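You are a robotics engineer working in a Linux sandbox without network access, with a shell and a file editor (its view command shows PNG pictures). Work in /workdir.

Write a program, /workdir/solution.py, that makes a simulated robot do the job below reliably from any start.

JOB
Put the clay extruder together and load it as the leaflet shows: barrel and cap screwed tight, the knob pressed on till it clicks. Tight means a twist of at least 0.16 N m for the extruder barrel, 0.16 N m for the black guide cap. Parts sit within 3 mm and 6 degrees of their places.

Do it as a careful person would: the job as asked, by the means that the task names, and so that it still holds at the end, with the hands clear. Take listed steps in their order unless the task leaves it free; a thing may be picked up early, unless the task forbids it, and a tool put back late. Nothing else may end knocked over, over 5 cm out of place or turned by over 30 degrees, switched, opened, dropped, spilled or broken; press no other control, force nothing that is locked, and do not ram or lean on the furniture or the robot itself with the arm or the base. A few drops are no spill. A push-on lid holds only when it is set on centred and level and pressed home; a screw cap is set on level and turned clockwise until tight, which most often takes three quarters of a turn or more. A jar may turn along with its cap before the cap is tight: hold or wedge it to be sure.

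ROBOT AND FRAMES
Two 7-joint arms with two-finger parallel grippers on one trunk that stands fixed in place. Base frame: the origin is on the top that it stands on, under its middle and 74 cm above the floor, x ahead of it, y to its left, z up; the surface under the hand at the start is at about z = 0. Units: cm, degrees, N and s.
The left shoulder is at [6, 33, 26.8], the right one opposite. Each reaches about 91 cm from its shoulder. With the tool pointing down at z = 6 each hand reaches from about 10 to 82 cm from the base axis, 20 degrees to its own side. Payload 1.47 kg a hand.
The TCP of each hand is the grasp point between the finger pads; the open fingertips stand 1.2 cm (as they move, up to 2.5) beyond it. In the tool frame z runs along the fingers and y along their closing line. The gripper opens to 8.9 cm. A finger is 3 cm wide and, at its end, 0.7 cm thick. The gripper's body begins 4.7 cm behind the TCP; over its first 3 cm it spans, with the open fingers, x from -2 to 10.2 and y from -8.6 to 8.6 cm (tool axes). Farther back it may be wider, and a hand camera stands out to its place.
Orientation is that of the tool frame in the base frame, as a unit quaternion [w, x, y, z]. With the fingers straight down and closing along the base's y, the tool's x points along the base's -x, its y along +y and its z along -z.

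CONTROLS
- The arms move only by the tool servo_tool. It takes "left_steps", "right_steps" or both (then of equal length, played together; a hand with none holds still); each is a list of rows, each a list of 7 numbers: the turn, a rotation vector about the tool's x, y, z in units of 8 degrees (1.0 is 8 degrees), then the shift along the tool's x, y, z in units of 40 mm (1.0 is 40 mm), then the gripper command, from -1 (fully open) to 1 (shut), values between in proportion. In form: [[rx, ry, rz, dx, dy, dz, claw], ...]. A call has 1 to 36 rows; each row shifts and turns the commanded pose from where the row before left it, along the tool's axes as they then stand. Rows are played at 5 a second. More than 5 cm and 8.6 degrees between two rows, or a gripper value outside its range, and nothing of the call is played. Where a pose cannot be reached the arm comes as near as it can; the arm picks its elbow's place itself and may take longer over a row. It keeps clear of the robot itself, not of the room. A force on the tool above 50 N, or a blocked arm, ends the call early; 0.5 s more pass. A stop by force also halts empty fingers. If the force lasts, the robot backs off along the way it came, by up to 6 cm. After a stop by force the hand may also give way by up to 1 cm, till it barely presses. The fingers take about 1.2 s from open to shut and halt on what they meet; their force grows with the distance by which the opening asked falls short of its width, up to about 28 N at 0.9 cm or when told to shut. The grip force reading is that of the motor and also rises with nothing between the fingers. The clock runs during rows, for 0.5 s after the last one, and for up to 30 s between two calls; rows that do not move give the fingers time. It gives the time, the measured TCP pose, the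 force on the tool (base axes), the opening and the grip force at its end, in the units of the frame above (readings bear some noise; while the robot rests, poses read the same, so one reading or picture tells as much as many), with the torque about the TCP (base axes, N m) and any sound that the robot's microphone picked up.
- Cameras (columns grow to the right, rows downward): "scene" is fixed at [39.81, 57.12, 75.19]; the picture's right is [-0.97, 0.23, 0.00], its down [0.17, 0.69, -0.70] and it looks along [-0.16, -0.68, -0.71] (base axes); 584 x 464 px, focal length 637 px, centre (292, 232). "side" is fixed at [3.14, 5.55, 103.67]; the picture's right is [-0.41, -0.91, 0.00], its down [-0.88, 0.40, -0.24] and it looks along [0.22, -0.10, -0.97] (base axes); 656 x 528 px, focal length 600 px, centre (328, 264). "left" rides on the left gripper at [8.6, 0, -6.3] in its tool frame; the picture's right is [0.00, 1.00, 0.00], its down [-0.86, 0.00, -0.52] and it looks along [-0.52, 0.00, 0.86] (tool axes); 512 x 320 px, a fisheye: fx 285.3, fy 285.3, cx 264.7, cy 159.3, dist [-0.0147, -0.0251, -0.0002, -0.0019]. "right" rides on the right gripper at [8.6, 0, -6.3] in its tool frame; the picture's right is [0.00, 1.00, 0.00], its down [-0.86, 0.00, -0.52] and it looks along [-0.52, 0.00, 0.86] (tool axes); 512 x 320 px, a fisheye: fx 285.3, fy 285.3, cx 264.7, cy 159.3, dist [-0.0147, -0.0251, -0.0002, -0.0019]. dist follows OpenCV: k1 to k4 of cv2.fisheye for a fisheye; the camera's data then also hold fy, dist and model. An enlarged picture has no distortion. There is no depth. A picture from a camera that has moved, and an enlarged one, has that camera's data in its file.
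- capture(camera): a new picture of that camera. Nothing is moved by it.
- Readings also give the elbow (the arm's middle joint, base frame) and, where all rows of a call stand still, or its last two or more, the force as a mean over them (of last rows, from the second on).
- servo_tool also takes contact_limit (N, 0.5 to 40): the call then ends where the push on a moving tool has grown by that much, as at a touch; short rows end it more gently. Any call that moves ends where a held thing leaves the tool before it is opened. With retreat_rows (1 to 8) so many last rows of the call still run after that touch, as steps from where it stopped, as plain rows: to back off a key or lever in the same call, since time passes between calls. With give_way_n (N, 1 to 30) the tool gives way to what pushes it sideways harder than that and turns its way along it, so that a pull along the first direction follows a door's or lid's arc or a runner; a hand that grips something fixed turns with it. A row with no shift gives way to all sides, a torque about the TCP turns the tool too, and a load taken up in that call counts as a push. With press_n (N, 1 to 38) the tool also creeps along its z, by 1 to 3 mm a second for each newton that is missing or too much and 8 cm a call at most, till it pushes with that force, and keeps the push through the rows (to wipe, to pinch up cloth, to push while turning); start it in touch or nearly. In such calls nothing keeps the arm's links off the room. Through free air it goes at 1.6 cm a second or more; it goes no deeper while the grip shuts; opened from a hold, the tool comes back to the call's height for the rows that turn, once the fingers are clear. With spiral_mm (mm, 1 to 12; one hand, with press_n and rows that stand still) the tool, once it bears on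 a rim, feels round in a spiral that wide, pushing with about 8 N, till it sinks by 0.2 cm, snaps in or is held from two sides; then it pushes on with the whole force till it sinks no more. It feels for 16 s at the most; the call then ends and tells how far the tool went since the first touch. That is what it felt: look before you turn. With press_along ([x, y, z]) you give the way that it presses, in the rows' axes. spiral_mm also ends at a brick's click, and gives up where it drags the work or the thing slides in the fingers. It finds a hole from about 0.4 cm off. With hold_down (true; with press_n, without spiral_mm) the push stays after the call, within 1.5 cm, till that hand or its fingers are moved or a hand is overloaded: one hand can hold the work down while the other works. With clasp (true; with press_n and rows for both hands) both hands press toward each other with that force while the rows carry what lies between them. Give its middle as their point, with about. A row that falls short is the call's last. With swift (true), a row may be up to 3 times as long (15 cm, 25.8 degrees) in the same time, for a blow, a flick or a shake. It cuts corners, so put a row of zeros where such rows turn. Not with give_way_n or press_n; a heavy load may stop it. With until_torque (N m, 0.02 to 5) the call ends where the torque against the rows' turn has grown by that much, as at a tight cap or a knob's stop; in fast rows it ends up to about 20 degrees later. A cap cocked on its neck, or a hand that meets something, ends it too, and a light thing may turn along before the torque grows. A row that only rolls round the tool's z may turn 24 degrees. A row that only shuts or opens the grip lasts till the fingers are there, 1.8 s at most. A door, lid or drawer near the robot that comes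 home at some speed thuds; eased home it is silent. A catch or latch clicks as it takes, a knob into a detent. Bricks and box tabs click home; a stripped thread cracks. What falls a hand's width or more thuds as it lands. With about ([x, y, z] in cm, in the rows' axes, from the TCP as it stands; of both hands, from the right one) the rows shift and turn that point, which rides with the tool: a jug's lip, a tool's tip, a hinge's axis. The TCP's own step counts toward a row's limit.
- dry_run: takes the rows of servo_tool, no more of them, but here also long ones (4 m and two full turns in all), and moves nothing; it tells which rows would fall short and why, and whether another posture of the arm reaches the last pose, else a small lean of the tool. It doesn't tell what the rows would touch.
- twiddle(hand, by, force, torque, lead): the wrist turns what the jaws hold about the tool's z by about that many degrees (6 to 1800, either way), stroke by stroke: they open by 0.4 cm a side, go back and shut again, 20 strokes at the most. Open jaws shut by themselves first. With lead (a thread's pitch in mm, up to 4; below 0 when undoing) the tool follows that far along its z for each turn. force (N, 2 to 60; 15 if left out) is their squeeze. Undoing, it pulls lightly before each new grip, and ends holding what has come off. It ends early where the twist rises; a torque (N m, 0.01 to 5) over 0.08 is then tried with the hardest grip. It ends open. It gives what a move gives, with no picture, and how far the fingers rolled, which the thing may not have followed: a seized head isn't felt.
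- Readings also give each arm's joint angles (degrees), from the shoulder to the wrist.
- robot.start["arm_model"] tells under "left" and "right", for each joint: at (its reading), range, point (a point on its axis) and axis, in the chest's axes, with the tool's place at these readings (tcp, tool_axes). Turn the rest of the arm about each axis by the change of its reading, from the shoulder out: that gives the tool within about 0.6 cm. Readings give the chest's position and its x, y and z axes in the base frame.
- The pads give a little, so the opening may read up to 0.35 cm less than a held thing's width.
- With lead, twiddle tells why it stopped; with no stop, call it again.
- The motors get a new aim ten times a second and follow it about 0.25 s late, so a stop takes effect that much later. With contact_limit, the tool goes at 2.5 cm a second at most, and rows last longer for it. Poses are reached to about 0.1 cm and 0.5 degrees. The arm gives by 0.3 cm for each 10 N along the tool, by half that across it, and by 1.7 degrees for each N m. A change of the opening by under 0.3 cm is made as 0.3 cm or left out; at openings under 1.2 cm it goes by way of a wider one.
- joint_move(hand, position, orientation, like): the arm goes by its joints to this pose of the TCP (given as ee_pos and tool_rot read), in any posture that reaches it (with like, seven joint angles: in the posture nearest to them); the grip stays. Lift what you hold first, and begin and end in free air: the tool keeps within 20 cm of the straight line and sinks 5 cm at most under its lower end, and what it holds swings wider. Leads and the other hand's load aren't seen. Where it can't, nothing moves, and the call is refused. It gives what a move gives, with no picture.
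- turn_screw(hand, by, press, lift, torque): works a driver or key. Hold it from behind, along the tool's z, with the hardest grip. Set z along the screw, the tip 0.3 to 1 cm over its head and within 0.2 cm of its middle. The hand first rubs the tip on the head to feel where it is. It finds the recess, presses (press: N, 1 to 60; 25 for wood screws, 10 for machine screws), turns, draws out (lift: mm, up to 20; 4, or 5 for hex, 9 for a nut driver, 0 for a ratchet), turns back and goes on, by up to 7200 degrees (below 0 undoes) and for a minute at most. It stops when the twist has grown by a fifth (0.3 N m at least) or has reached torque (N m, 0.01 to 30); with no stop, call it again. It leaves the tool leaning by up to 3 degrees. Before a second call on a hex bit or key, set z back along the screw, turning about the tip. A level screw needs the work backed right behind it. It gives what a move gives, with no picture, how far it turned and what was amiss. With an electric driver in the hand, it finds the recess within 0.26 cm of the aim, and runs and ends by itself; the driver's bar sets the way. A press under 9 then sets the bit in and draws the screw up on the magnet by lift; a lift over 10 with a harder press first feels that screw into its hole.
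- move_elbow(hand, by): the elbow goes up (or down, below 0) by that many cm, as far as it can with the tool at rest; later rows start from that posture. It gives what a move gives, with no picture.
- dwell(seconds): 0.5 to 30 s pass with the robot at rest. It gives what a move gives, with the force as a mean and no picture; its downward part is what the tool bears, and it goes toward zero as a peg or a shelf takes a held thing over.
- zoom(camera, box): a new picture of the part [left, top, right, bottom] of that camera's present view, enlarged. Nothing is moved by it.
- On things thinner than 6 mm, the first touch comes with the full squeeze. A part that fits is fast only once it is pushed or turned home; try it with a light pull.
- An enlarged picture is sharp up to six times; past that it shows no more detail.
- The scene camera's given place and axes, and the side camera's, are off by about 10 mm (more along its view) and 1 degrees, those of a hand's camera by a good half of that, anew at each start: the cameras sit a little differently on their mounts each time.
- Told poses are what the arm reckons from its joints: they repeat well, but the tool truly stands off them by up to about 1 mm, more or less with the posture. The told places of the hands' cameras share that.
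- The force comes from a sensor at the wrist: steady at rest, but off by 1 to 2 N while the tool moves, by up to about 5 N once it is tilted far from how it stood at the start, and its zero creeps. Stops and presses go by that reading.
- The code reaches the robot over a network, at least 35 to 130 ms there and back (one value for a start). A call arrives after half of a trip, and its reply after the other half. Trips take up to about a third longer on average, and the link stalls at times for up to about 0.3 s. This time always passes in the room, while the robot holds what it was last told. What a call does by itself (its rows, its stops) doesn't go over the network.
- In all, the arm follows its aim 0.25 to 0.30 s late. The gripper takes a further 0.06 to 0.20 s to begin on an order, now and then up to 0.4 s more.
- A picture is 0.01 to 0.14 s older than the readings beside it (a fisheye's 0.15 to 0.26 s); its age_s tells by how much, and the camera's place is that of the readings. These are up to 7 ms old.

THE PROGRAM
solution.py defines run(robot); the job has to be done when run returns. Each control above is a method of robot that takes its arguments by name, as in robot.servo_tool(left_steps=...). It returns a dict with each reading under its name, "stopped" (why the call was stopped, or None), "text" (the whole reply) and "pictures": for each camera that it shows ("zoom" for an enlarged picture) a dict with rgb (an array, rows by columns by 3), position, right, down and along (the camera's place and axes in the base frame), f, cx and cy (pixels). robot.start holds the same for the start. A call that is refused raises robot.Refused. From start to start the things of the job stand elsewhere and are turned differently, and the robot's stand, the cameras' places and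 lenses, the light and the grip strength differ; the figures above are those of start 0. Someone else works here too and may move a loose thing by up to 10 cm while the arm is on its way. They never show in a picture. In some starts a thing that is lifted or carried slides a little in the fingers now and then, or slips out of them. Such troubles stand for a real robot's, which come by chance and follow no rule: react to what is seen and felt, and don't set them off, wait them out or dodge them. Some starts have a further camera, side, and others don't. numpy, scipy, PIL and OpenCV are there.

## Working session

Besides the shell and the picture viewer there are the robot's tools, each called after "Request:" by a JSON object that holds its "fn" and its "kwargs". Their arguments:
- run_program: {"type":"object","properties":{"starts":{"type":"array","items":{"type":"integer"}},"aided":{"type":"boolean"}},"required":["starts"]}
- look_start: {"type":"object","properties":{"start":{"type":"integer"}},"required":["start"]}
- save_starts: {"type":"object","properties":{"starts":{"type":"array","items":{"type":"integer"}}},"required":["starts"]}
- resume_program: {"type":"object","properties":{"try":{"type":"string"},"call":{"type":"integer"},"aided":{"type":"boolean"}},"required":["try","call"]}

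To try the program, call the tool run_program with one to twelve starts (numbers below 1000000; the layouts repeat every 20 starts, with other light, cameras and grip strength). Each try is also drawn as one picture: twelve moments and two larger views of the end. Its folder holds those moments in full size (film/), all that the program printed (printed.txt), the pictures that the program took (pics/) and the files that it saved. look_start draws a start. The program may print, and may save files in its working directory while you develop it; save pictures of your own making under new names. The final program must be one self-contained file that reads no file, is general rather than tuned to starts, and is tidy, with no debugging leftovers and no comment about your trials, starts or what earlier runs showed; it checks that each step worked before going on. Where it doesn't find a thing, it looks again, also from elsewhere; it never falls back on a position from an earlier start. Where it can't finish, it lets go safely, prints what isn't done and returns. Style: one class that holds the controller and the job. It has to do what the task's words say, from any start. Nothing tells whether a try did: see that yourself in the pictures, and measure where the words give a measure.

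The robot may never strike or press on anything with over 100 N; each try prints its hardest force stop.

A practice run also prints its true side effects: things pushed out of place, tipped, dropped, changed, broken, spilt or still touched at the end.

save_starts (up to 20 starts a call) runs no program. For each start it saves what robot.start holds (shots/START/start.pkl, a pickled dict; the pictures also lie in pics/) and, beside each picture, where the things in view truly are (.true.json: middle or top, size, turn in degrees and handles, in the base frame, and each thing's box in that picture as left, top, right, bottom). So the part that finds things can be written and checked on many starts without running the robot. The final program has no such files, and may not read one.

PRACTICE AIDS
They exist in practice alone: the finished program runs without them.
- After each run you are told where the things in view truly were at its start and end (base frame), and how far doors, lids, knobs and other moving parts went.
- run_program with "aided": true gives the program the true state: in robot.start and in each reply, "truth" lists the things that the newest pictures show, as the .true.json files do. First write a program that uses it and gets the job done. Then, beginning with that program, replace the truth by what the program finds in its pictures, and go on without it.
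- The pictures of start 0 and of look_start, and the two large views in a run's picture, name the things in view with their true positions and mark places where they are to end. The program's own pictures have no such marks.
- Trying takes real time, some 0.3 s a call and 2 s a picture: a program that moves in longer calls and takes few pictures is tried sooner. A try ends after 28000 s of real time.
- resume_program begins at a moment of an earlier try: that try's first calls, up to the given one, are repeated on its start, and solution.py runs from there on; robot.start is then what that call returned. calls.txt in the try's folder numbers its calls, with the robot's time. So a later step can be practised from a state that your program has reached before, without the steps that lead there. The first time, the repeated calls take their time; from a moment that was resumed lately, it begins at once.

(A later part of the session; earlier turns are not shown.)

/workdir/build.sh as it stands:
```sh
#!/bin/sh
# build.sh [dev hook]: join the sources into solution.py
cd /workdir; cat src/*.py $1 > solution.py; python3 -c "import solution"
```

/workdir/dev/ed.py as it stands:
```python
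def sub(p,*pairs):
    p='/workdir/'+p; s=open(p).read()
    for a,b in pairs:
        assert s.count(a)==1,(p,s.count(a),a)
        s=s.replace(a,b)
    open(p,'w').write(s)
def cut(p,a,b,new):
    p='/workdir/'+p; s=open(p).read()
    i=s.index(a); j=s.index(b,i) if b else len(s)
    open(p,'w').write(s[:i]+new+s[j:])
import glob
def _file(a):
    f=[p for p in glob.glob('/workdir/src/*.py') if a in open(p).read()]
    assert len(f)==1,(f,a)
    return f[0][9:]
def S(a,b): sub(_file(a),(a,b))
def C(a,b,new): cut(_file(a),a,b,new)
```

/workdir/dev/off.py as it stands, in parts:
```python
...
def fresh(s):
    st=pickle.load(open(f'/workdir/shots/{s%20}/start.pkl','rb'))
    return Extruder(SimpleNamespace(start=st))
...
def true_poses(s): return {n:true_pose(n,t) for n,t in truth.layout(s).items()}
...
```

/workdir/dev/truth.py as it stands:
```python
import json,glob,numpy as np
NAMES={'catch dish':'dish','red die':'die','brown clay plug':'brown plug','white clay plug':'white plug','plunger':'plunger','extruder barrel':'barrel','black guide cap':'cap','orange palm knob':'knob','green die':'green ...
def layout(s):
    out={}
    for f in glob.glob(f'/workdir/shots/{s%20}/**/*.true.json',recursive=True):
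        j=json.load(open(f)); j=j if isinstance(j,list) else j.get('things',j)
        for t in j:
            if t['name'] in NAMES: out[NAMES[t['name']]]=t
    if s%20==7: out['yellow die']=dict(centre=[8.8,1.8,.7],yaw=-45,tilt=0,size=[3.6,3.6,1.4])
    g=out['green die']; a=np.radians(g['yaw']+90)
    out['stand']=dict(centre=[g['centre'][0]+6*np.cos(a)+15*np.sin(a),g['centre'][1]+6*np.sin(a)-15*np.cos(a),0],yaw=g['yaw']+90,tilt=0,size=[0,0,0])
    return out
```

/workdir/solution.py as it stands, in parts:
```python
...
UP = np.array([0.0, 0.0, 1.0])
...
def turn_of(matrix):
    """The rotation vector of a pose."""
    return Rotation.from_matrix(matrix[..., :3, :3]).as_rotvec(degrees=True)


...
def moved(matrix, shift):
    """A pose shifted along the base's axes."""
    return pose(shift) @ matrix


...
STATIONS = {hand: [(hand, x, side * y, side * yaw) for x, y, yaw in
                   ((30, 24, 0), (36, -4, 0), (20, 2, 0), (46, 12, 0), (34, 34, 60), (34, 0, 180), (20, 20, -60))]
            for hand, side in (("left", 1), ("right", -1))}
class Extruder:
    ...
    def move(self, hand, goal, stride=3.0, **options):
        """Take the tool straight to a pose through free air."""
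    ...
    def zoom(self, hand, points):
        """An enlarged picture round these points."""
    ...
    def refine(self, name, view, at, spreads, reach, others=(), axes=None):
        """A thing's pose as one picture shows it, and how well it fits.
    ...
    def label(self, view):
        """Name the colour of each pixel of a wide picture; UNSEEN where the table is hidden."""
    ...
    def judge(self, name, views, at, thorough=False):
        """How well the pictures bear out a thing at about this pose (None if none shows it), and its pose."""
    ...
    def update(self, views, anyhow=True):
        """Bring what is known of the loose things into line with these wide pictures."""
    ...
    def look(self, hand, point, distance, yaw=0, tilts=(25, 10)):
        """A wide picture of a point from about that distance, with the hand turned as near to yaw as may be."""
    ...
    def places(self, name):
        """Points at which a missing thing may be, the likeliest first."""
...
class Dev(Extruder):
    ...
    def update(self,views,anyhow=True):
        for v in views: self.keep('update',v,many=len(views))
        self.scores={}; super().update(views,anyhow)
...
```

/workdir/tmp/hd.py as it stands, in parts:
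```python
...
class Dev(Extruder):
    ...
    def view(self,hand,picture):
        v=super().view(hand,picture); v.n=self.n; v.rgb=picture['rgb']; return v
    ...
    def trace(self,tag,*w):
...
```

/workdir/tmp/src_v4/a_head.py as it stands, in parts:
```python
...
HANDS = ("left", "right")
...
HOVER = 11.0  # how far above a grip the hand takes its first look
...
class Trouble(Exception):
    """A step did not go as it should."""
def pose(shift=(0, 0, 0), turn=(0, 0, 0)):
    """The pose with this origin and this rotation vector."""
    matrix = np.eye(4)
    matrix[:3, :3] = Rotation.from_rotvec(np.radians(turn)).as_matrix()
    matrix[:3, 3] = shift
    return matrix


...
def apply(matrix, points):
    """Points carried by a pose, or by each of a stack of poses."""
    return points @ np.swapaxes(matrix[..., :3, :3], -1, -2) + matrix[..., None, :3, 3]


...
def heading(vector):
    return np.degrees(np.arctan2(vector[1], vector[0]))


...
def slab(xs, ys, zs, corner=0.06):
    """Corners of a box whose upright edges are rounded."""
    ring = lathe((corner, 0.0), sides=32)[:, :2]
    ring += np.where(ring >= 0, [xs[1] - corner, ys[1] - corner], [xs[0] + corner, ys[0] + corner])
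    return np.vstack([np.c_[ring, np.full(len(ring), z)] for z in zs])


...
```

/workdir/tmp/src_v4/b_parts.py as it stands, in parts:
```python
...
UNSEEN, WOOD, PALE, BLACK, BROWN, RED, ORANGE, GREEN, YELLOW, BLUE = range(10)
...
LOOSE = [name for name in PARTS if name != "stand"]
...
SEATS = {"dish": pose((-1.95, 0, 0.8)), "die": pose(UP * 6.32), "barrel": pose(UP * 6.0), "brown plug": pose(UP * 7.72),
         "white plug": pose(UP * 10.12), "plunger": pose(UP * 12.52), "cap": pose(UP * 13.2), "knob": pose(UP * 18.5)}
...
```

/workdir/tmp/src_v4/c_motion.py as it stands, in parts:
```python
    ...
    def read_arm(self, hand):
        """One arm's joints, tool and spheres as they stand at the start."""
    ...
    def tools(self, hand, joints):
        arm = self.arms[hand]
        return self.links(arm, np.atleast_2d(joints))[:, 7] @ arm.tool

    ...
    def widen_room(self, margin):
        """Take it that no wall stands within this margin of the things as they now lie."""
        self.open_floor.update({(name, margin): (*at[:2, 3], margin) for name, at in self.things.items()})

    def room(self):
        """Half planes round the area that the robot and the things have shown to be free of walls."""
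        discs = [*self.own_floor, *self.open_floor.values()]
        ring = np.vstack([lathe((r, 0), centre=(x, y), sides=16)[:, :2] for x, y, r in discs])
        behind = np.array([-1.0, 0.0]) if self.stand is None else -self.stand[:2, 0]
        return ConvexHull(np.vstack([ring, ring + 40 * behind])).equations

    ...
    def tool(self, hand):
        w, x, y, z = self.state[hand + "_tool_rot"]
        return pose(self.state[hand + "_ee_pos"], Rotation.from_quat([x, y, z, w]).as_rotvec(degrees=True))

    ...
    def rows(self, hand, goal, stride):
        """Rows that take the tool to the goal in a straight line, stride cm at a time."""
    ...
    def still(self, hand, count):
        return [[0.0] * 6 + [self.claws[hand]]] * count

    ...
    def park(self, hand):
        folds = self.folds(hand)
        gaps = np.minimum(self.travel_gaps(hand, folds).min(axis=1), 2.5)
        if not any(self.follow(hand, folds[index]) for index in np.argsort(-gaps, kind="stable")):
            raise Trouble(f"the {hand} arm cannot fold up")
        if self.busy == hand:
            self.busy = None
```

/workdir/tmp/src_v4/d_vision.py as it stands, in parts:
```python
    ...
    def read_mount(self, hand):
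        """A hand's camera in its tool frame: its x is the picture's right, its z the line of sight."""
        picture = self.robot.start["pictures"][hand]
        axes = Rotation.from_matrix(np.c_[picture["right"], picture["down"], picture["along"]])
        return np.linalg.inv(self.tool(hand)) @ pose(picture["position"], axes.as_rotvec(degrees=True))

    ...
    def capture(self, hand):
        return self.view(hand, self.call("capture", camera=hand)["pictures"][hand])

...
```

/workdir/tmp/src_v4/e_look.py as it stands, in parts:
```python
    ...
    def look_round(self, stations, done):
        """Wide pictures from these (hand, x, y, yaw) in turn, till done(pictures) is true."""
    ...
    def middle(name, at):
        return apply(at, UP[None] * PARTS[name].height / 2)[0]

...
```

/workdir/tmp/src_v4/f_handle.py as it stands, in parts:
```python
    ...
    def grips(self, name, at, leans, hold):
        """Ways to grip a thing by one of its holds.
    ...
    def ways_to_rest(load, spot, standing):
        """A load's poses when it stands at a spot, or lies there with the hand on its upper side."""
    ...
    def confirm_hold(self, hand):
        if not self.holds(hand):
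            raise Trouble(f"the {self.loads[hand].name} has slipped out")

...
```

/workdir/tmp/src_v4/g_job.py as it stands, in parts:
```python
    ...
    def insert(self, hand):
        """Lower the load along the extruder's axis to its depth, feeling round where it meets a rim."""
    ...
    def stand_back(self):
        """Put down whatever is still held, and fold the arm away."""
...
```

```bash
cd /workdir && sed -n 72,93p runs/057_start107/trace.txt | cut -c1-260; echo; grep -n "knob" runs/057_start104/trace.txt | grep -v '  ~ ' | cut -c1-200
```

```text
[160 295s]   ~ servo l 3 [-0.1  -0.04  9.54] yaw 2.8 [ 0. -0.] F [0.0, 0.3, -0.3] [-0.06, 0.01, 0.0] o 5.37 0.1 
[161 296s]   ~ servo l 5 [-0.06  0.06 14.53] yaw 2.8 [ 0. -0.] F [-0.4, 0.5, -0.3] [-0.08, -0.05, 0.01] o 5.37 0.0  miss [-0.05  0.03 -0.01]
[162 296s] inspect die q 0.71 err [-0.04 -0.    0.15] true z 7.0 tilt 0 yaw -45.0 vs 45
[162 296s] check die [-0.05 -0.03  6.45] [0.  0.2 0.2]
[162 296s] SNAPSHOT barrel
[164 302s]   ~ servo l 3 [ 0.41 10.26 14.51] yaw -34.5 [12.01 -8.67] F [-0.3, 0.7, 0.1] [-0.1, -0.03, -0.02] o 6.16 0.1 
[165 302s] hover barrel left cost 5.5 yaw 10 lean (-15, 0, 0) hold 0 score 0.77 err [ 0.03 -0.09  0.  ] true z 2.5 tilt 95 yaw -82.0 vs -170
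[166 305s]   ~ servo l 3 [ 0.52 10.23  9.21] yaw -35.0 [12.11 -8.53] F [-0.2, 0.1, -0.1] [-0.04, -0.03, 0.0] o 6.16 0.0  miss [-0.02 -0.02  0.01]
[167 305s] inspect barrel q 0.34 err [ 0.06 -0.04  0.01] true z 2.5 tilt 95 yaw -82.0 vs -170
[168 307s]   ~ servo l 2 [ 0.63 10.22  8.74] yaw -35.0 [12.11 -8.53] F [-0.5, 0.4, -0.3] [-0.06, -0.09, 0.0] o 6.16 0.1  miss [ 0.03 -0.    0.04]
[169 311s]   ~ servo l 14 [ 0.61 10.2   3.47] yaw -35.1 [12.11 -8.55] F [-0.2, 0.1, 0.1] [-0.03, -0.03, 0.01] o 6.16 0.0  miss [ 0.03 -0.03 -0.04]
[170 313s]   ~ servo l 3 [ 0.61 10.21  3.49] yaw -35.1 [12.11 -8.55] F [-0.2, 0.3, 0.3] [-0.03, -0.02, 0.0] o 4.36 27.6 
[171 315s]   ~ servo l 9 [ 0.6  10.25 14.49] yaw -35.0 [12.11 -8.53] F [-0.2, 0.4, -1.9] [-0.06, -0.06, 0.0] o 4.36 27.1  miss [-0.01 -0.   -0.02]
[172 315s] feel barrel q 0.36 0.36 open 4.36 d [ 0.05  0.   -0.16] [ 0.  -0.1  0. ] mid [1.2  0.   0.55] err [0.03 0.04 0.15] true z 13.5 tilt 95 yaw -82.0 vs -169
[175 321s] feel barrel q 0.45 0.45 open 4.36 d [ 0. -0. -0.] [-0. -0. -0.] mid [1.21 0.   0.54] err [0.04 0.1  0.09] true z 13.5 tilt 95 yaw -32.0 vs -123
[176 326s]   ~ servo l 7 [ 8.41 18.75  6.4 ] yaw 15.0 [14.18  3.72] F [0.1, 0.2, -1.5] [-0.02, 0.0, 0.0] o 4.36 27.2  miss [0.03 0.06 0.02]
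[177 328s]   ~ servo l 3 [ 8.41 18.75  6.41] yaw 15.0 [14.18  3.72] F [0.0, 0.3, 0.1] [-0.03, 0.0, 0.01] o 5.81 0.0 
[178 329s]   ~ servo l 3 [ 8.32 18.22  7.61] yaw 14.9 [13.85  3.34] F [0.3, 1.2, 0.7] [-0.06, -0.01, -0.01] o 0.0 21.9 {'stopped': 'stopped in row 3 (left hand): the force on the tool passed its limit at 50 N (the readings are from after the stop); the command
[178 329s] DROP barrel from [ 3.58 17.45  5.92] up -0.09
[178 329s] TROUBLE the barrel has slipped out
[179 332s]     dwell {'stops so far': '1, the hardest at 50 N'}
[180 334s]   ~ servo l 3 [ 8.29 18.23  7.62] yaw 14.9 [13.85  3.34] F [-0.2, 0.6, -0.1] [-0.1, -0.03, -0.01] o 6.2 0.0 {'stops so far': '1, the hardest at 50 N'}

319:[467 1082s] SNAPSHOT knob
321:[470 1086s] hover knob left cost 0.8 yaw 0 lean (0, 0, 0) hold 0 score 0.85 err [-0.03 -0.02  0.  ] true z 1.1 tilt 0 yaw 94.0 vs -0
323:[472 1090s] inspect knob q 0.95 err [-0.01  0.02 -0.  ] true z 1.1 tilt 0 yaw 94.0 vs -0
328:[477 1098s] feel knob q 0.73 0.73 open 3.81 d [-0.02  0.01 -0.04] [-0.  -0.5 -0. ] mid [0.02 0.01 1.56] err [-0.1   0.03 -0.07] true z 12.2 tilt 0 yaw 94.0 vs -0
329:[477 1098s] SNAPSHOT knob_held
332:[480 1104s] DROP knob from [ 1.61 -2.33 23.97] up 1.0
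336:[486 1113s] LANDED knob [-6.1  -4.47  2.01] base [26.4, -3.4, 2.0] tilt 171
337:[495 1125s] pinned knob [34.1  -1.23 10.02] views 3 q 0.75 tilt 3 err [-0.01 -0.06  0.55] true z 2.0 tilt 171 yaw -6.0 vs -120
338:[495 1125s] SNAPSHOT knob2
341:[500 1153s] inspect knob q 0.52 err [-0.03  0.01  0.61] true z 2.0 tilt 171 yaw -6.0 vs -121
346:[505 1161s] feel knob q 0.30 0.30 open 3.81 d [-0.09  0.01  0.14] [ 0.  -1.1  0. ] mid [-0.1   0.01  1.74] err [-0.06  0.06  0.48] true z 13.0 tilt 171 yaw -6.0 vs -121
347:[505 1161s] SNAPSHOT knob2_held
348:[509 1166s] feel knob q 0.39 0.39 open 3.81 d [-0.01  0.    0.01] [0.  0.1 0. ] mid [-0.1   0.02  1.75] err [0.09 0.1  0.55] true z 24.9 tilt 175 yaw -95.0 vs 150
358:[515 1208s] TROUBLE the knob stops 1.2 cm too high
360:[517 1213s] SNAPSHOT knob3
361:[517 1213s] SNAPSHOT knob3_held
362:[520 1215s] feel knob q 0.32 0.32 open 3.81 d [-0.09 -0.    0.05] [ 0.   4.5 -0. ] mid [-0.19  0.01  1.8 ] err [ 0.16 -0.01  0.37] true z 25.1 tilt 178 yaw -95.0 vs 150
373:[527 1259s] TROUBLE the knob stops 1.1 cm too high
375:[532 1269s] feel knob q 0.35 0.35 open 3.76 d [-0.  0.  0.] [ 0.  0. -0.] mid [-0.2   0.01  1.81] err [ 0.22 -0.08  0.42] true z 11.8 tilt 177 yaw -126.0 vs 119
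381:[552 1306s] pinned knob [ 28.14 -18.04   1.1 ] views 3 q 0.81 tilt 178 err [0.08 0.12 0.16] true z 1.1 tilt 180 yaw -126.0 vs -120
382:[552 1306s] SNAPSHOT knob4
384:[555 1326s] hover knob right cost 3.1 yaw -135 lean (-45, 0, 0) hold 0 score 0.89 err [0.06 0.1  0.  ] true z 1.1 tilt 180 yaw -126.0 vs 60
385:[556 1326s] hollow knob 0.6810850933158973 0.2685547
387:[558 1331s] inspect knob q 0.67 err [-0.03 -0.03  0.01] true z 1.1 tilt 180 yaw -126.0 vs 59
392:[563 1339s] feel knob q 0.39 0.39 open 3.76 d [-0.16  0.02  0.01] [ 0.  -1.9 -0. ] mid [0.96 0.02 2.17] err [-0.18 -0.15  0.09] true z 12.1 tilt 179 yaw -126.0 vs 59
394:[568 1347s] feel knob q 0.39 0.39 open 3.76 d [ 0.  0. -0.] [ 0.   0.1 -0. ] mid [0.96 0.02 2.17] err [-0.18  0.14 -0.34] true z 13.4 tilt 88 yaw -135.0 vs 31
402:[578 1370s] hover knob right cost 4.8 yaw -240 lean (-35, 0, 0) hold 0 score 0.91 err [ 0.02 -0.08  0.  ] true z 1.9 tilt 90 yaw -149.0 vs 30
403:[579 1370s] hollow knob -0.7281596410181986 0.852599
405:[581 1374s] inspect knob q 0.91 err [-0.   -0.14  0.03] true z 1.9 tilt 90 yaw -149.0 vs 30
410:[586 1384s] feel knob q 0.83 0.83 open 3.76 d [-0.01  0.05  0.02] [ 0.  -0.1  0. ] mid [-0.77  0.05  2.11] err [ 0.01 -0.13 -0.03] true z 12.9 tilt 90 yaw -149.0 vs 30
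411:[590 1392s] feel knob q 0.88 0.88 open 3.76 d [-0.   -0.   -0.01] [-0.  0. -0.] mid [-0.78  0.04  2.11] err [ 0.09  0.04 -0.02] true z 12.2 tilt 0 yaw -159.0 vs 16
419:[607 1425s] hover knob left cost 2.1 yaw 0 lean (0, 0, 0) hold 0 score 0.87 err [-0.05 -0.03  0.  ] true z 1.1 tilt 0 yaw -159.0 vs 16
420:[608 1425s] hollow knob -0.9248101781174071 0.9112527
422:[610 1430s] inspect knob q 0.94 err [-0.06  0.    0.03] true z 1.1 tilt 0 yaw -159.0 vs 17
427:[615 1438s] feel knob q 0.84 0.84 open 3.76 d [0.02 0.02 0.02] [ 0.  -0.1 -0. ] mid [0.04 0.02 1.55] err [-0.06  0.05  0.01] true z 12.2 tilt 0 yaw -159.0 vs 17
428:[615 1438s] SNAPSHOT knob4_held
429:[618 1441s] feel knob q 0.84 0.84 open 3.76 d [-0.  0. -0.] [ 0.  -0.2  0. ] mid [0.04 0.02 1.55] err [-0.08  0.07 -0.  ] true z 25.5 tilt 0 yaw -161.0 vs 15
445:[632 1468s] inspect knob q 0.85 err [-0.07 -0.02  0.  ] true z 19.6 tilt 0 yaw -161.0 vs -0
446:[632 1468s] check knob [-0.06  0.04 18.51] [-0.1 -0.  -0.1]
```

```bash
cd /workdir; python3 - <<'E'
import glob,json,collections
seen=collections.defaultdict(dict)
for f in glob.glob('shots/*/pics/*.true.json')+glob.glob('shots/*/*.true.json'):
    s=int(f.split('/')[1]); j=json.load(open(f))
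    for t in (j if isinstance(j,list) else j.get('things',[])):
        seen[t['name']][s%20]=t
for n,d in seen.items():
    print(n,len(d), [(s,t.get('centre'),t.get('size')) for s,t in d.items()] if len(d)<8 else '')
E
```

```text
catch dish 20 
red die 20 
brown clay plug 20 
white clay plug 20 
plunger 20 
extruder barrel 20 
black guide cap 20 
orange palm knob 20 
clay extruder leaflet 20 
yellow die 19 
green die 20 
stoneware crock 4 [(9, [62.0, -58.0, 5.0], [9.6, 9.6, 10.0]), (2, [67.0, -58.0, 5.0], [9.6, 9.6, 10.0]), (0, [67.0, -53.0, 5.0], [9.6, 9.6, 10.0]), (18, [57.0, -43.0, 5.0], [9.6, 9.6, 10.0])]
```

```bash
cd /workdir && python3 - <<'E'
import sys; sys.path.insert(0,'dev'); sys.path.insert(0,'tmp')
from off import *
for s,c in {9:(62,-58),2:(67,-58),1:(67,-58),0:(67,-53),18:(57,-43)}.items():
    e=fresh(s); T=true_poses(s); lf=T.pop('leaflet',None); e.stand=pose((32.5,T['green die'][1,3]-15,0)); T.pop('stand',None)
    e.things={m:T[m] for m in LOOSE if m in T}; e.widen_room(16)
    w=e.room(); print(s,'stand',e.stand[:2,3],'crock edge outside hull by',round((w[:,:2]@np.array(c)+w[:,2]).max()-4.8-2,1),'nearest',min((round(float(np.linalg.norm(a[:2,3]-c)),1),n) for n,a in e.things.items()))
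for s in range(20):
    T=true_poses(s); g=T['green die']; 
    st=pose((32.5,g[1,3]-15,0)) if s!=7 else pose((32.9,-15.2,0),(0,0,45))
    P=np.array([apply(np.linalg.inv(st),a[None,:3,3])[0] for n,a in T.items() if n in SEATS])
    print(s,g[:2,3],'rel x',P[:,0].min().round(),P[:,0].max().round(),'rel y',P[:,1].min().round(),P[:,1].max().round())
E
ls shots/18/pics
```

```text
9 stand [32.5 -9. ] crock edge outside hull by 16.8 nearest (39.6, 'cap')
2 stand [32.5 -9. ] crock edge outside hull by 16.0 nearest (39.6, 'brown plug')
1 stand [32.5 -9. ] crock edge outside hull by 13.6 nearest (36.7, 'cap')
0 stand [32.5 -4. ] crock edge outside hull by 7.0 nearest (37.8, 'cap')
18 stand [32.5  6. ] crock edge outside hull by 8.8 nearest (37.9, 'knob')
0 [26.5 11. ] rel x -30.0 12.0 rel y -39.0 26.0
1 [26.5  6. ] rel x -17.0 12.0 rel y -23.0 32.0
2 [26.5  6. ] rel x -16.0 12.0 rel y -33.0 41.0
3 [26.5 21. ] rel x -20.0 12.0 rel y -25.0 25.0
4 [26.5 16. ] rel x -16.0 16.0 rel y -25.0 28.0
5 [26.5 21. ] rel x -17.0 8.0 rel y -32.0 32.0
6 [26.5 16. ] rel x -18.0 10.0 rel y -25.0 31.0
7 [18.  -8.8] rel x -26.0 19.0 rel y -29.0 28.0
8 [26.5 16. ] rel x -16.0 14.0 rel y -30.0 30.0
9 [21.5  6. ] rel x -26.0 4.0 rel y -28.0 41.0
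10 [26.5 11. ] rel x -21.0 11.0 rel y -25.0 39.0
11 [26.5 21. ] rel x -21.0 17.0 rel y -36.0 32.0
12 [21.5 11. ] rel x -22.0 8.0 rel y -31.0 33.0
13 [16.5 21. ] rel x -26.0 -0.0 rel y -35.0 35.0
14 [26.5  6. ] rel x -15.0 12.0 rel y -33.0 40.0
15 [26.5 26. ] rel x -20.0 15.0 rel y -22.0 33.0
16 [26.5 21. ] rel x -22.0 14.0 rel y -38.0 34.0
17 [26.5  6. ] rel x -13.0 13.0 rel y -24.0 41.0
18 [16.5 21. ] rel x -22.0 4.0 rel y -30.0 23.0
19 [26.5 11. ] rel x -22.0 12.0 rel y -36.0 18.0
000_left.json
000_left.png
000_left.true.json
000_right.json
000_right.png
000_right.true.json
000_scene.json
000_scene.png
000_scene.true.json
000_side.json
000_side.png
000_side.true.json
```

```bash
cd /workdir && cat > tmp/p16.py <<'E'
import glob,pickle,numpy as np,re
tot=drops=0
for d in sorted(glob.glob('runs/0*')):
    try: L=pickle.load(open(d+'/log.pkl','rb')); tr=open(d+'/trace.txt').read()
    except Exception as x: continue
    nd=len(re.findall(r'TROUBLE.*(test drop|slipped|left the tool)',tr)); tot+=1; drops+=nd
    for n in ('dish','die','green die','yellow die'):
        P=[(l['truth'][n]['centre'],l['truth'][n]['yaw']) for l in L if n in l['truth'] and (n in l['fitted'] or ' ' in n)]
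        if len(P)<2: continue
        dd=np.linalg.norm(np.subtract(P[-1][0],P[0][0])); dy=abs((P[-1][1]-P[0][1]+180)%360-180)
        if dd>0.15 or dy>2: print(d,n,round(dd,2),dy,'drops',nd)
print(tot,drops)
E
python3 tmp/p16.py
```

```text
runs/027_start59 green die 0.22 1.0 drops 2
runs/030_start62 yellow die 2.05 1.0 drops 7
runs/030_start67 green die 29.38 44.0 drops 1
runs/045_start70 green die 5.23 59.0 drops 6
113 133
```

```bash
cd /workdir && cat runs/030_start67/printed.txt; python3 - <<'E'
import pickle
L=pickle.load(open('runs/030_start67/log.pkl','rb')); last=None
for l in L:
    t=l['truth'].get('green die')
    if t and (t['centre'],t['yaw'])!=last: last=(t['centre'],t['yaw']); print(l['view']['n'],l['tag'],last)
E
```

```text
Once more: the dish is not seen in the fingers.
Once more: the left arm was stopped: stopped: test drop.
Once more: the die is not seen in the fingers.
Once more: the die is not seen in the fingers.
Once more: the die is not seen in the fingers.
Once more: the die is not seen in the fingers.
Once more: the die is not seen in the fingers.
Once more: the die is not seen in the fingers.
Once more: the die is not seen in the fingers.
Once more: the die is not seen in the fingers.
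Once more: the die is not seen in the fingers.
Giving up: the die could not be fitted. Not fitted: die, barrel, brown plug, white plug, plunger, cap, knob.
10 update ([18.0, -8.8, 0.7], -45.0)
161 feel ([18.0, -8.8, 11.7], -44.0)
165 feel ([34.4, -16.1, 12.5], -104.0)
169 feel ([23.3, -31.2, 11.8], -119.0)
172 feel ([34.4, -16.2, 12.6], -104.0)
176 feel ([23.3, -31.2, 11.8], -119.0)
179 feel ([34.4, -16.2, 12.6], -104.0)
183 feel ([23.2, -31.3, 11.8], -119.0)
186 feel ([34.3, -16.2, 12.6], -104.0)
190 feel ([23.3, -31.2, 11.7], -119.0)
193 feel ([34.4, -16.2, 12.5], -104.0)
197 feel ([23.3, -31.3, 11.8], -119.0)
200 feel ([34.3, -16.2, 12.6], -104.0)
204 feel ([23.2, -31.2, 11.8], -119.0)
207 feel ([34.4, -16.0, 12.6], -104.0)
211 feel ([23.3, -31.2, 11.8], -119.0)
214 feel ([34.4, -16.0, 12.6], -104.0)
218 feel ([23.2, -31.2, 11.8], -119.0)
221 feel ([29.7, -33.4, 11.7], -89.0)
```

```bash
cd /workdir && awk 'length>120{print FILENAME":"FNR": "$0}' src/*.py; grep -n "trace" src/*.py; python3 -m pyflakes --version; python3 -m pycodestyle --version; python3 -m pylint --version 2>&1 | head -1
```

```text
src/b_parts.py:58:                           slab((3.65, 5.78), (-1.52, 1.52), (0.8, 5.89)), slab((2.5, 5.78), (-1.52, 1.52), (4.88, 5.89)),
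src/d_vision.py:73:                            ((pad - 0.15, tip + 0.2), (pad + 1.1, tip + 0.2), (pad - 0.15, tip - 7), (pad + 3.5, tip - 7))])
src/d_vision.py:143:                 rows.append(np.c_[offsets, weights, np.full((len(points), 2), (window, max(0.03 * scale, 1.0))), slopes])
src/d_vision.py:225:             inward, outward = (cv2.distanceTransform(mask, cv2.DIST_L2, 3).clip(0, 999) for mask in (inside, 1 - inside))
src/f_handle.py:71:         rests = [(index * 0.3, at) for index, spot in enumerate(spots) for at in self.ways_to_rest(load, spot, standing)]
src/f_handle.py:124:         """Bring a hand over a thing, till the thing is seen to lie as the grip supposes; gives the hand and the grip."""
src/f_handle.py:208:         """A held thing's pose in the tool frame as a picture shows it, though it may have slid; and how well it fits."""
src/d_vision.py:179:        self.trace("hollow", name, facing, darkness)
src/d_vision.py:415:            self.trace("spotted", name, score, at)
src/e_look.py:77:        self.trace("calibrated", hand, quality, values)
src/e_look.py:117:        self.trace("inspect", name, view, at, quality)
src/e_look.py:161:        self.trace("pinned", name, views, point, quality, at)
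src/e_look.py:200:    def trace(self, *words):
src/f_handle.py:140:            self.trace("hover", name, plan, match)
src/f_handle.py:227:        self.trace("feel", hand, view, load.pose, [(quality, held)] * 2)
src/f_handle.py:239:        self.trace("sink", hand, goal, stopped)
src/g_job.py:99:            self.trace("check", name, at)
src/g_job.py:149:                self.trace("TROUBLE", trouble)
src/g_job.py:176:            self.trace("surveyed")
python3.13: No module named pylint
python3.13: No module named pyflakes
python3.13: No module named pycodestyle
```

```bash
cd /workdir && cat runs/05[4-7]*/trace.txt | grep "TROUBLE" | sed 's/.*TROUBLE //; s/row [0-9]* ([a-z]* hand)//; s/left \|right //g' | cut -c1-90 | sort | uniq -c | sort -rn; cat runs/05[4-7]*/trace.txt | grep twidd | sed "s/.* o [0-9.]* [0-9.]* //" | cut -c1-250 | sed 's/[0-9.]\+/N/g' | sort | uniq -c; cat runs/05[4-7]*/trace.txt | grep twidd | head -3 | cut -c1-420; for n in barrel cap knob; do cat runs/05[4-7]*/trace.txt | grep "check $n" | sed 's/.*check [a-z]* \[//; s/\].*//' | awk -v n=$n '{if(NR==1||$3<a)a=$3; if($3>b)b=$3} END{print n,NR,a,b}'; done
```

```text
     14 the arm was stopped: stopped: test drop
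     13 the hand was stopped: test drop
     13 the hand was stopped in : the held thing the tool; the commanded pose is now the measured 
      5 the die is not under the hand
      3 the dish is not under the hand
      2 the hand falls short
      2 the brown plug is not under the hand
      2 the brown plug has slipped out
      2 the barrel has slipped out
      2 the arm was stopped: stopped (hand): the held thing the tool; the commanded pose is now th
      2 the arm finds no way there
      1 what the fingers took does not look like the barrel
      1 the plunger stops 1.1 cm too high
      1 the plunger stops 1.0 cm too high
      1 the knob stops 1.2 cm too high
      1 the knob stops 1.1 cm too high
      1 the knob stops 0.3 cm too high
      1 the hand was stopped in : the force on the tool changed by as much as was asked; the comma
      1 the dish is not seen at its place
      1 the die stops 0.4 cm too high
      1 the die is not seen at its place
      1 the die has slipped out
      1 the cap is not under the hand
     54 {'fingers rolled': 'N', 'strokes': 'N'}
     54 {'stopped': 'the twist at the wrist rose to the torque asked for', 'fingers rolled': 'N', 'strokes': 'N'}
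      2 {'stopped': 'the twist at the wrist rose to the torque asked for', 'stops so far': 'N, the hardest at N N', 'fingers rolled': 'N', 'strokes': 'N'}
      2 {'stops so far': 'N, the hardest at N N', 'fingers rolled': 'N', 'strokes': 'N'}
[196 425s]   ~ twidd r 0 [ 0.02 -0.01 13.15] yaw -181.0 [ 0.45 -0.58] F [-0.4, 0.3, -0.1] [-0.07, -0.05, 0.02] o 6.55 0.1 {'fingers rolled': '720.0', 'strokes': '5'}
[197 463s]   ~ twidd r 0 [-0.03 -0.05 12.98] yaw -122.9 [ 0.37 -0.45] F [-0.5, 0.3, 0.0] [-0.06, -0.08, 0.03] o 6.55 0.0 {'stopped': 'the twist at the wrist rose to the torque asked for', 'fingers rolled': '341.0', 'strokes': '5'}
[275 652s]   ~ twidd r 0 [ 0.05 -0.03 15.88] yaw -180.1 [-0.34  0.23] F [-0.8, 0.1, -0.3] [-0.04, -0.13, 0.03] o 6.92 0.2 {'fingers rolled': '720.0', 'strokes': '5'}
barrel 28 5.82 6.13
cap 28 13.15 13.23
knob 28 18.47 18.56
```

```bash
cd /workdir && for r in 057_start106 057_start107; do grep -B22 -A3 "TROUBLE the plunger stops" runs/$r/trace.txt | cut -c1-150 | tail -22; echo; done
```

```text
[260 572s]   ~ servo r 14 [10.34  4.32  4.95] yaw -15.1 [-0.11  0.02] F [0.4, 0.6, -0.3] [-0.09, 0.08, 0.01] o 2.96 0.0  miss [-0.01 -0.04 -0.03]
[261 574s]   ~ servo r 3 [10.34  4.32  4.94] yaw -15.1 [-0.11  0.02] F [0.4, 0.5, -0.2] [-0.12, 0.08, 0.0] o 1.2 28.0 
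[262 577s]   ~ servo r 9 [10.25  4.35 16.05] yaw -15.1 [-0.11  0.02] F [0.4, 0.6, -0.8] [-0.09, 0.08, 0.0] o 1.2 27.7  miss [-0.1  -0.01  0.07]
[263 577s] feel plunger q 0.61 0.61 open 1.2 d [-0.04  0.01 -0.04] [-0.1 -0.   0. ] mid [-0.03  0.01  1.41] err [-0.06  0.05  0.14] true z 14.5 tilt 0
[263 577s] SNAPSHOT plunger_held
[266 581s] feel plunger q 0.66 0.66 open 1.2 d [-0.  0.  0.] [ 0. -0.  0.] mid [-0.03  0.01  1.41] err [-0.03  0.    0.18] true z 22.2 tilt 0 yaw 115.
[267 585s]   ~ servo r 6 [ 0.01 -0.06 19.2 ] yaw -0.3 [-0.   -0.34] F [0.3, 0.4, -0.9] [-0.07, 0.08, 0.01] o 1.2 27.3  miss [ 0.04 -0.04 -0.01]
[268 588s]   ~ servo r 9 [-0.04 -0.02 18.51] yaw -0.3 [-0.   -0.34] F [0.3, 0.9, -1.0] [-0.09, 0.09, 0.01] o 1.2 28.1  miss [-0.01 -0.   -0.1 ]
[269 589s]   ~ servo r 3 [-0.04 -0.02 18.51] yaw -0.3 [-0.   -0.34] F [0.3, 0.6, -0.4] [-0.09, 0.08, 0.01] o 2.6 0.0 
[270 591s]   ~ servo r 3 [-0.04 -0.02 18.5 ] yaw -0.3 [-0.   -0.34] F [0.4, 0.7, -0.4] [-0.1, 0.08, 0.01] o 1.2 27.9 
[270 591s] DROP plunger from [-0.   -0.03 13.7 ] up 1.0
[270 591s] sink left [-0.01 -0.    1.53] foot [-0.   -0.03 13.69] F [0.4, 0.7, -0.4] [-0.1, 0.08, 0.01]
[271 598s]   ~ servo r 10 [-0.4   0.09 18.58] yaw -0.5 [ 0.69 -0.23] F [0.5, 0.4, 0.8] [-0.12, 0.13, 0.01] o 1.2 27.6 {'stopped': 'stopped in row 10 (
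[272 600s]   ~ servo r 22 [-0.4   0.1  18.58] yaw -0.5 [ 0.69 -0.23] F [0.5, 0.5, 0.4] [-0.1, 0.11, 0.01] o 1.2 28.3 {'stopped': "stopped in row 3 (ri
[272 600s] sink left [0.   0.01 1.62] foot [-0.3   0.09 13.77] F [0.5, 0.5, 0.4] [-0.1, 0.11, 0.01]
[273 617s]   ~ servo r 10 [-0.21  0.14 18.37] yaw -0.9 [ 2.17 -0.82] F [5.1, -2.0, 7.1] [-0.17, -0.11, 0.04] o 1.2 28.2 {'the right tool went since th
[274 618s]   ~ servo r 19 [-0.21  0.13 18.39] yaw -1.0 [ 2.17 -0.82] F [0.7, 0.3, 1.1] [-0.11, 0.1, 0.01] o 1.2 28.2 {'stopped': "stopped in row 4 (ri
[274 618s] sink left [ 0.   -0.01  1.44] foot [ 0.01  0.08 13.59] F [0.7, 0.3, 1.1] [-0.11, 0.1, 0.01]
[274 618s] TROUBLE the plunger stops 1.0 cm too high
[276 623s]   ~ servo r 5 [-0.22  0.14 21.36] yaw -1.0 [ 2.05 -0.82] F [0.5, 0.6, -1.0] [-0.09, 0.1, 0.01] o 1.2 27.7  miss [-0.01 -0.04 -0.03]
[276 623s] SNAPSHOT plunger2
[276 623s] SNAPSHOT plunger2_held

[340 774s]   ~ servo r 9 [ -1.84 -22.87  16.04] yaw -89.9 [0.06 0.15] F [0.3, 0.4, -0.7] [-0.1, 0.04, -0.02] o 1.21 27.6 {'stops so far': '1, the hard
[341 774s] feel plunger q 0.58 0.58 open 1.21 d [-0.07  0.    0.01] [0.1 0.1 0. ] mid [0.01 0.   1.54] err [-0.02 -0.14  0.  ] true z 14.5 tilt 0 yaw 
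[341 774s] SNAPSHOT plunger_held
[342 776s]     joint_move {'stops so far': '1, the hardest at 50 N'}
[343 778s]     dwell {'stops so far': '1, the hardest at 50 N'}
[344 778s] feel plunger q 0.66 0.66 open 1.21 d [-0. -0.  0.] [ 0. -0. -0.] mid [0.01 0.   1.54] err [ 0.08 -0.04 -0.  ] true z 22.4 tilt 0 yaw -124.0
[345 781s]   ~ servo r 6 [-0.02 -0.11 19.31] yaw -44.7 [-0.    0.16] F [0.1, 0.7, -0.8] [-0.15, 0.0, -0.03] o 1.21 28.2 {'stops so far': '1, the harde
[346 783s]   ~ servo r 7 [-0.03 -0.1  18.92] yaw -44.7 [-0.    0.16] F [0.0, 0.7, -1.1] [-0.14, -0.01, -0.03] o 1.21 28.5 {'stops so far': '1, the har
[347 785s]   ~ servo r 3 [-0.03 -0.1  18.92] yaw -44.7 [-0.    0.16] F [-0.1, 0.7, -0.3] [-0.14, -0.02, -0.03] o 2.55 0.0 {'stops so far': '1, the har
[348 787s]   ~ servo r 3 [-0.02 -0.09 18.91] yaw -44.7 [-0.    0.16] F [0.1, 1.0, -0.4] [-0.15, 0.01, -0.03] o 1.21 28.3 {'stops so far': '1, the hard
[348 787s] DROP plunger from [-0.04 -0.09 13.98] up 1.0
[348 787s] sink left [ 0.04 -0.08  1.79] foot [-0.03 -0.08 13.97] F [0.1, 1.0, -0.4] [-0.15, 0.01, -0.03]
[349 804s]   ~ servo r 10 [-0.1  -0.   18.64] yaw -44.0 [0.89 0.09] F [0.8, 0.4, 7.7] [-0.21, 0.04, -0.03] o 1.21 27.9 {'the right tool went since the
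[350 806s]   ~ servo r 21 [-0.12 -0.04 18.68] yaw -43.9 [1.05 0.25] F [0.8, 1.7, 0.8] [-0.1, 0.02, -0.01] o 1.21 28.0 {'stopped': "stopped in row 4 (r
[350 806s] sink left [ 0.01 -0.04  1.59] foot [-0.04 -0.01 13.74] F [0.8, 1.7, 0.8] [-0.1, 0.02, -0.01]
[351 814s]   ~ servo r 10 [-0.12  0.17 18.62] yaw -43.8 [ 0.98 -0.48] F [0.2, 0.1, 1.0] [-0.16, 0.05, -0.02] o 1.21 28.1 {'stopped': 'stopped in row 1
[352 816s]   ~ servo r 21 [-0.1   0.17 18.62] yaw -43.8 [ 0.98 -0.48] F [0.5, 0.3, 0.2] [-0.16, 0.01, -0.02] o 1.21 27.8 {'stopped': "stopped in row 4
[352 816s] sink left [0.02 0.01 1.53] foot [-0.03  0.13 13.68] F [0.5, 0.3, 0.2] [-0.16, 0.01, -0.02]
[352 816s] TROUBLE the plunger stops 1.1 cm too high
[353 818s]     dwell {'stops so far': '1, the hardest at 50 N'}
[354 820s]   ~ servo r 5 [-0.15  0.17 21.6 ] yaw -43.8 [ 0.98 -0.48] F [0.1, 0.6, -1.0] [-0.13, -0.01, -0.03] o 1.21 27.9 {'stops so far': '1, the har
[354 820s] SNAPSHOT plunger2
```

```bash
cd /workdir && cat > tmp/e.py <<'E'
import sys; sys.path.insert(0,'dev')
from ed import *
C('"""Put the clay extruder together and load it, in the order of its leaflet.','import heapq','''"""Put the clay extruder together and load it, in the order of its leaflet.

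The hands' cameras find the leaflet, the stand and the parts by colour and outline, and are
calibrated on the stand. Each part is then gripped from above (one that lies is stood up first),
measured in the fingers, brought to its seat by touch, made fast and looked at. After a mishap
the part is sought again and its step is begun anew.

Units are cm, degrees, N and N m. A pose is a 4 x 4 matrix in the base frame; a part's own frame
has its origin under its middle and its z along its axis.
"""
''')
S('''DESCENT = (HOVER, 5, 2.5, 0)
''','''DESCENT = (HOVER, 5, 2.5, 0)  # the heights at which the way down to a grip is checked
''')
S('''def heading(vector):
''','''def heading(vector):
    """The direction of a vector as seen from above."""
''')
S('''                          slab((3.65, 5.78), (-1.52, 1.52), (0.8, 5.89)), slab((2.5, 5.78), (-1.52, 1.52), (4.88, 5.89)),
''','''                          slab((3.65, 5.78), (-1.52, 1.52), (0.8, 5.89)),
                          slab((2.5, 5.78), (-1.52, 1.52), (4.88, 5.89)),
''')
C('''COLOURS = np.float32([''','''TINTS =''','''COLOURS = np.float32([
    (WOOD, 0, 0, 0), (WOOD, 0, 0, -0.4), (WOOD, -0.04, 0.06, 0), (PALE, -0.18, 0.26, 0.35), (PALE, -0.16, 0.22, 0.0),
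    (BLACK, -0.2, 0.3, -0.6), (BLACK, -0.12, 0.2, -0.9), (BROWN, 0.27, 0.03, -0.33), (BROWN, 0.24, 0.04, -0.7),
    (RED, 0.5, 0.2, -0.3), (RED, 0.27, 0.2, -0.05), (RED, 0.55, 0.2, -0.7), (ORANGE, 0.37, -0.27, -0.1),
    (ORANGE, 0.25, -0.14, 0.05), (GREEN, -0.52, -0.05, -0.2), (YELLOW, 0, -0.36, 0.05),
    (BLUE, -0.46, 0.6, -0.15), (BLUE, -0.46, 0.6, -0.6)])
''')
C('''    """Controller and job."""''','''        self.own_floor = [''','''    """Controller and job."""

    def __init__(self, robot):
        self.robot = robot
        self.state = robot.start  # the newest readings
        self.random = np.random.default_rng(0)
        self.arms = {hand: self.read_arm(hand) for hand in HANDS}
        self.claws = {hand: -1.0 for hand in HANDS}  # the standing gripper commands
        self.aims = {hand: self.tool(hand) for hand in HANDS}  # the standing pose commands
        self.loads = {hand: None for hand in HANDS}  # what each hand holds, and how
        self.busy = None  # the hand that works while the other one is folded away
        self.balked = {hand: [] for hand in HANDS}  # poses that an arm would not take
        self.mounts = {hand: self.read_mount(hand) for hand in HANDS}
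        self.lenses = {hand: self.view(hand, robot.start["pictures"][hand]) for hand in HANDS}
        self.rays = {}
        self.stand = self.leaflet = None
        self.stands = {}  # the stand's pose as each arm reckons it
        self.things = {}  # the poses of the loose things
        self.parted = {}  # where each thing last left the fingers
        self.fitted = {}  # the poses of the parts that are in place
''')
S('''        self.own_floor = [(x, y, r + 2)''','''        # Discs (x, y, radius) in which no wall can stand: under the robot, and round the things.
        self.own_floor = [(x, y, r + 2)''')
S('''    def tools(self, hand, joints):
''','''    def tools(self, hand, joints):
        """The tool's pose for each row of joint angles."""
''')
S('''    def tool(self, hand):
''','''    def tool(self, hand):
        """The tool's measured pose."""
''')
S('''    def still(self, hand, count):
''','''    def still(self, hand, count):
        """Rows that do not move the tool."""
''')
S('''    def park(self, hand):
''','''    def park(self, hand):
        """Fold an arm out of the other one's way."""
''')
S('''    def capture(self, hand):
''','''    def capture(self, hand):
        """A wide picture from a hand's camera."""
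''')
S('''    def middle(name, at):
''','''    def middle(name, at):
        """The middle of a thing at a pose."""
''')
S('''    def confirm_hold(self, hand):
''','''    def confirm_hold(self, hand):
        """Break off the step if the load is gone."""
''')
S('''        finger = np.array([(x, y, z) for x in (-1.8, 1.8) for y, z in
                           ((pad - 0.15, tip + 0.2), (pad + 1.1, tip + 0.2), (pad - 0.15, tip - 7), (pad + 3.5, tip - 7))])
''','''        finger = np.array([(x, pad + y, tip + z) for x in (-1.8, 1.8)
                           for y, z in ((-0.15, 0.2), (1.1, 0.2), (-0.15, -7), (3.5, -7))])
''')
S('''                rows.append(np.c_[offsets, weights, np.full((len(points), 2), (window, max(0.03 * scale, 1.0))), slopes])
''','''                tolerances = np.full((len(points), 2), (window, max(0.03 * scale, 1.0)))
                rows.append(np.c_[offsets, weights, tolerances, slopes])
''')
S('''            inward, outward = (cv2.distanceTransform(mask, cv2.DIST_L2, 3).clip(0, 999) for mask in (inside, 1 - inside))
''','''            inward, outward = (cv2.distanceTransform(mask, cv2.DIST_L2, 3).clip(0, 999)
                               for mask in (inside, 1 - inside))
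''')
S('''        rests = [(index * 0.3, at) for index, spot in enumerate(spots) for at in self.ways_to_rest(load, spot, standing)]
''','''        rests = [(index * 0.3, at) for index, spot in enumerate(spots)
                 for at in self.ways_to_rest(load, spot, standing)]
''')
S('''"""Bring a hand over a thing, till the thing is seen to lie as the grip supposes; gives the hand and the grip."""''',
  '''"""Bring a hand over a thing till it is seen to lie as the grip supposes; gives the hand and the grip."""''')
S('''"""A held thing's pose in the tool frame as a picture shows it, though it may have slid; and how well it fits."""''',
  '''"""The best match in a picture for a held thing that may have slid, as (score, pose in the tool frame)."""''')
S('''        return min(self.grips(name, self.things[name], [(tilt, roll, back), (tilt, -roll, back)], grip.hold),
                   key=lambda other: np.abs(other.tool - grip.tool).sum() - other.at[:3, 2] @ grip.at[:3, 2])
''','''        grips = self.grips(name, self.things[name], [(tilt, roll, back), (tilt, -roll, back)], grip.hold)
        if not grips:
            raise Trouble(f"the {name} does not lie as the grip needs")
        return min(grips, key=lambda other: np.abs(other.tool - grip.tool).sum() - other.at[:3, 2] @ grip.at[:3, 2])
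''')
S('''    def look_round(self, stations, done):
''','''    def look_round(self, stations, done=None):
''')
S('''            if done(views):
''','''            if done and done(views):
''')
S('''STATIONS["right"][:2], lambda views: False)''','''STATIONS["right"][:2])''')
S('''self.look_round([station], any)''','''self.look_round([station])''')
S('''        self.stand = self.stands[hand] = self.stand @ pose(values[6:9], values[9:12])
''','''        if quality < 0.2:
            raise Trouble(f"the {hand} camera's pictures of the stand do not agree")
        self.stand = self.stands[hand] = self.stand @ pose(values[6:9], values[9:12])
''')
S('''        except Trouble as trouble:
            print(f"Giving up: {trouble}. Not fitted: {', '.join(name for name in SEATS if name not in self.fitted)}.")
        self.stand_back()
''','''        except (Trouble, ValueError, cv2.error) as trouble:
            print(f"Giving up: {trouble}. Not fitted: {', '.join(name for name in SEATS if name not in self.fitted)}.")
        self.stand_back()
''')
E
python3 tmp/e.py; cat runs/0[3-5]*/trace.txt | grep calibrated | sed 's/.* q //; s/ .*//' | sort -n | sed -n '1,4p;$p'; cat runs/0[3-5]*/trace.txt | grep -c calibrated
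```

```text
0.37
0.38
0.39
0.39
0.52
96
```

```bash
cd /workdir && cat > tmp/e.py <<'E'
import sys; sys.path.insert(0,'dev')
from ed import *
S('''            wides.append(self.look(hand, middle + (0, aside, 0), distance, yaw, (0, 12)))
            self.label(wides[-1])
            at = self.judge("stand", wides[-1:], self.stand, thorough=True)[1]
            close = self.zoom(hand, apply(at, stand.corners))
            at, quality = self.refine("stand", close, at, (1, 1, 1, 1, 1, 2), 0.6)
            if quality > 0.3:
                closes.append(close)
                error = np.linalg.inv(self.stand) @ at
                errors += [*error[:3, 3], *turn_of(error)]
''','''            with suppress(Trouble):
                wides.append(self.look(hand, middle + (0, aside, 0), distance, yaw, (0, 12)))
                self.label(wides[-1])
                at = self.judge("stand", wides[-1:], self.stand, thorough=True)[1]
                close = self.zoom(hand, apply(at, stand.corners))
                at, quality = self.refine("stand", close, at, (1, 1, 1, 1, 1, 2), 0.6)
                if quality > 0.3:
                    closes.append(close)
                    error = np.linalg.inv(self.stand) @ at
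                    errors += [*error[:3, 3], *turn_of(error)]
''')
S('''        if quality < 0.2:
            raise Trouble(f"the {hand} camera's''','''        if quality < 0.2:
            self.mounts[hand] = told
            raise Trouble(f"the {hand} camera's''')
C('''    def survey(self):''','''        if self.leaflet is None or self.stand is None:''','''    def take_stock(self, stations):
        """Find the leaflet, the stand and the loose things, and calibrate both hands' cameras."""
        self.stand, self.things, self.open_floor = None, {}, {}
        views = self.look_round(stations, self.find_fixtures)
''')
S('''        self.things = {}
        self.update(views, anyhow=False)
        self.widen_room(16)

''','''        self.things = {}
        self.update(views, anyhow=False)
        self.widen_room(16)

    def survey(self):
        """Lift the hands and take stock; if that fails, do it once more from other places."""
        for hand in HANDS:
            self.move(hand, moved(self.tool(hand), UP * max(34 - self.tool(hand)[2, 3], 0)))
        self.park("right")
        stations = STATIONS["left"] + STATIONS["right"]
        try:
            self.take_stock(stations)
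        except Trouble as trouble:
            print(f"Once more: {trouble}.")
            self.take_stock(stations[::-1])

''')
E
python3 tmp/e.py
cat > final.sh <<'E'
#!/bin/sh
# final.sh: join the sources into solution.py without the practice trace
cd /workdir; python3 - <<'P'
import glob,re
s=''.join(open(f).read() for f in sorted(glob.glob('src/*.py')))
s=s.replace('''
    def trace(self, *words):
        pass
''','')
s=re.sub(r'(?m)^ *self\.trace\(.*\)\n','',s)
assert 'trace' not in s
open('solution.py','w').write(s)
P
python3 -c "import solution"
E
chmod +x final.sh; ./final.sh; awk 'length>120{print FNR": "$0}' solution.py; wc -l solution.py
python3 - <<'E'
import ast,re,collections
src=open('/workdir/solution.py').read(); t=ast.parse(src)
words=collections.Counter(re.findall(r'[A-Za-z_]\w*',re.sub(r'#.*','',src)))
for n in ast.walk(t):
    if isinstance(n,ast.FunctionDef):
        if words[n.name]<2: print('unused def',n.name)
        st={x.id for x in ast.walk(n) if isinstance(x,ast.Name) and isinstance(x.ctx,ast.Store)}|{a.arg for a in n.args.args}
        ld={x.id for x in ast.walk(n) if isinstance(x,ast.Name) and isinstance(x.ctx,ast.Load)}
        u=st-ld-{'_'}
        if u: print(n.name,'unused',u)
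        if not ast.get_docstring(n): print('no doc',n.name,end='; ')
print()
for n in t.body:
    if isinstance(n,ast.Assign):
        for x in ast.walk(n.targets[0]):
            if isinstance(x,ast.Name) and words[x.id]<2: print('unused const',x.id)
E
```

```text
1716 solution.py
no doc unit; unused def run
no doc run; unused def __init__
no doc __init__; no doc joints; no doc opening; no doc rest; no doc clear; no doc face; no doc fitted; no doc find; no doc refined; 
```

```bash
cd /workdir && cat dev/hook.py > tmp/hs.py && cat >> tmp/hs.py <<'E'
class Re(Dev):
    def calibrate(self,hand):
        if hand=='right' and not getattr(self,'once',0):
            self.once=1; self.leaflet=None; raise Trouble('test failure')
        return super().calibrate(hand)
    def insert(self,hand): raise ValueError('test end')
Dev=Re
E
./build.sh tmp/hs.py
```

```text
(no output)
```

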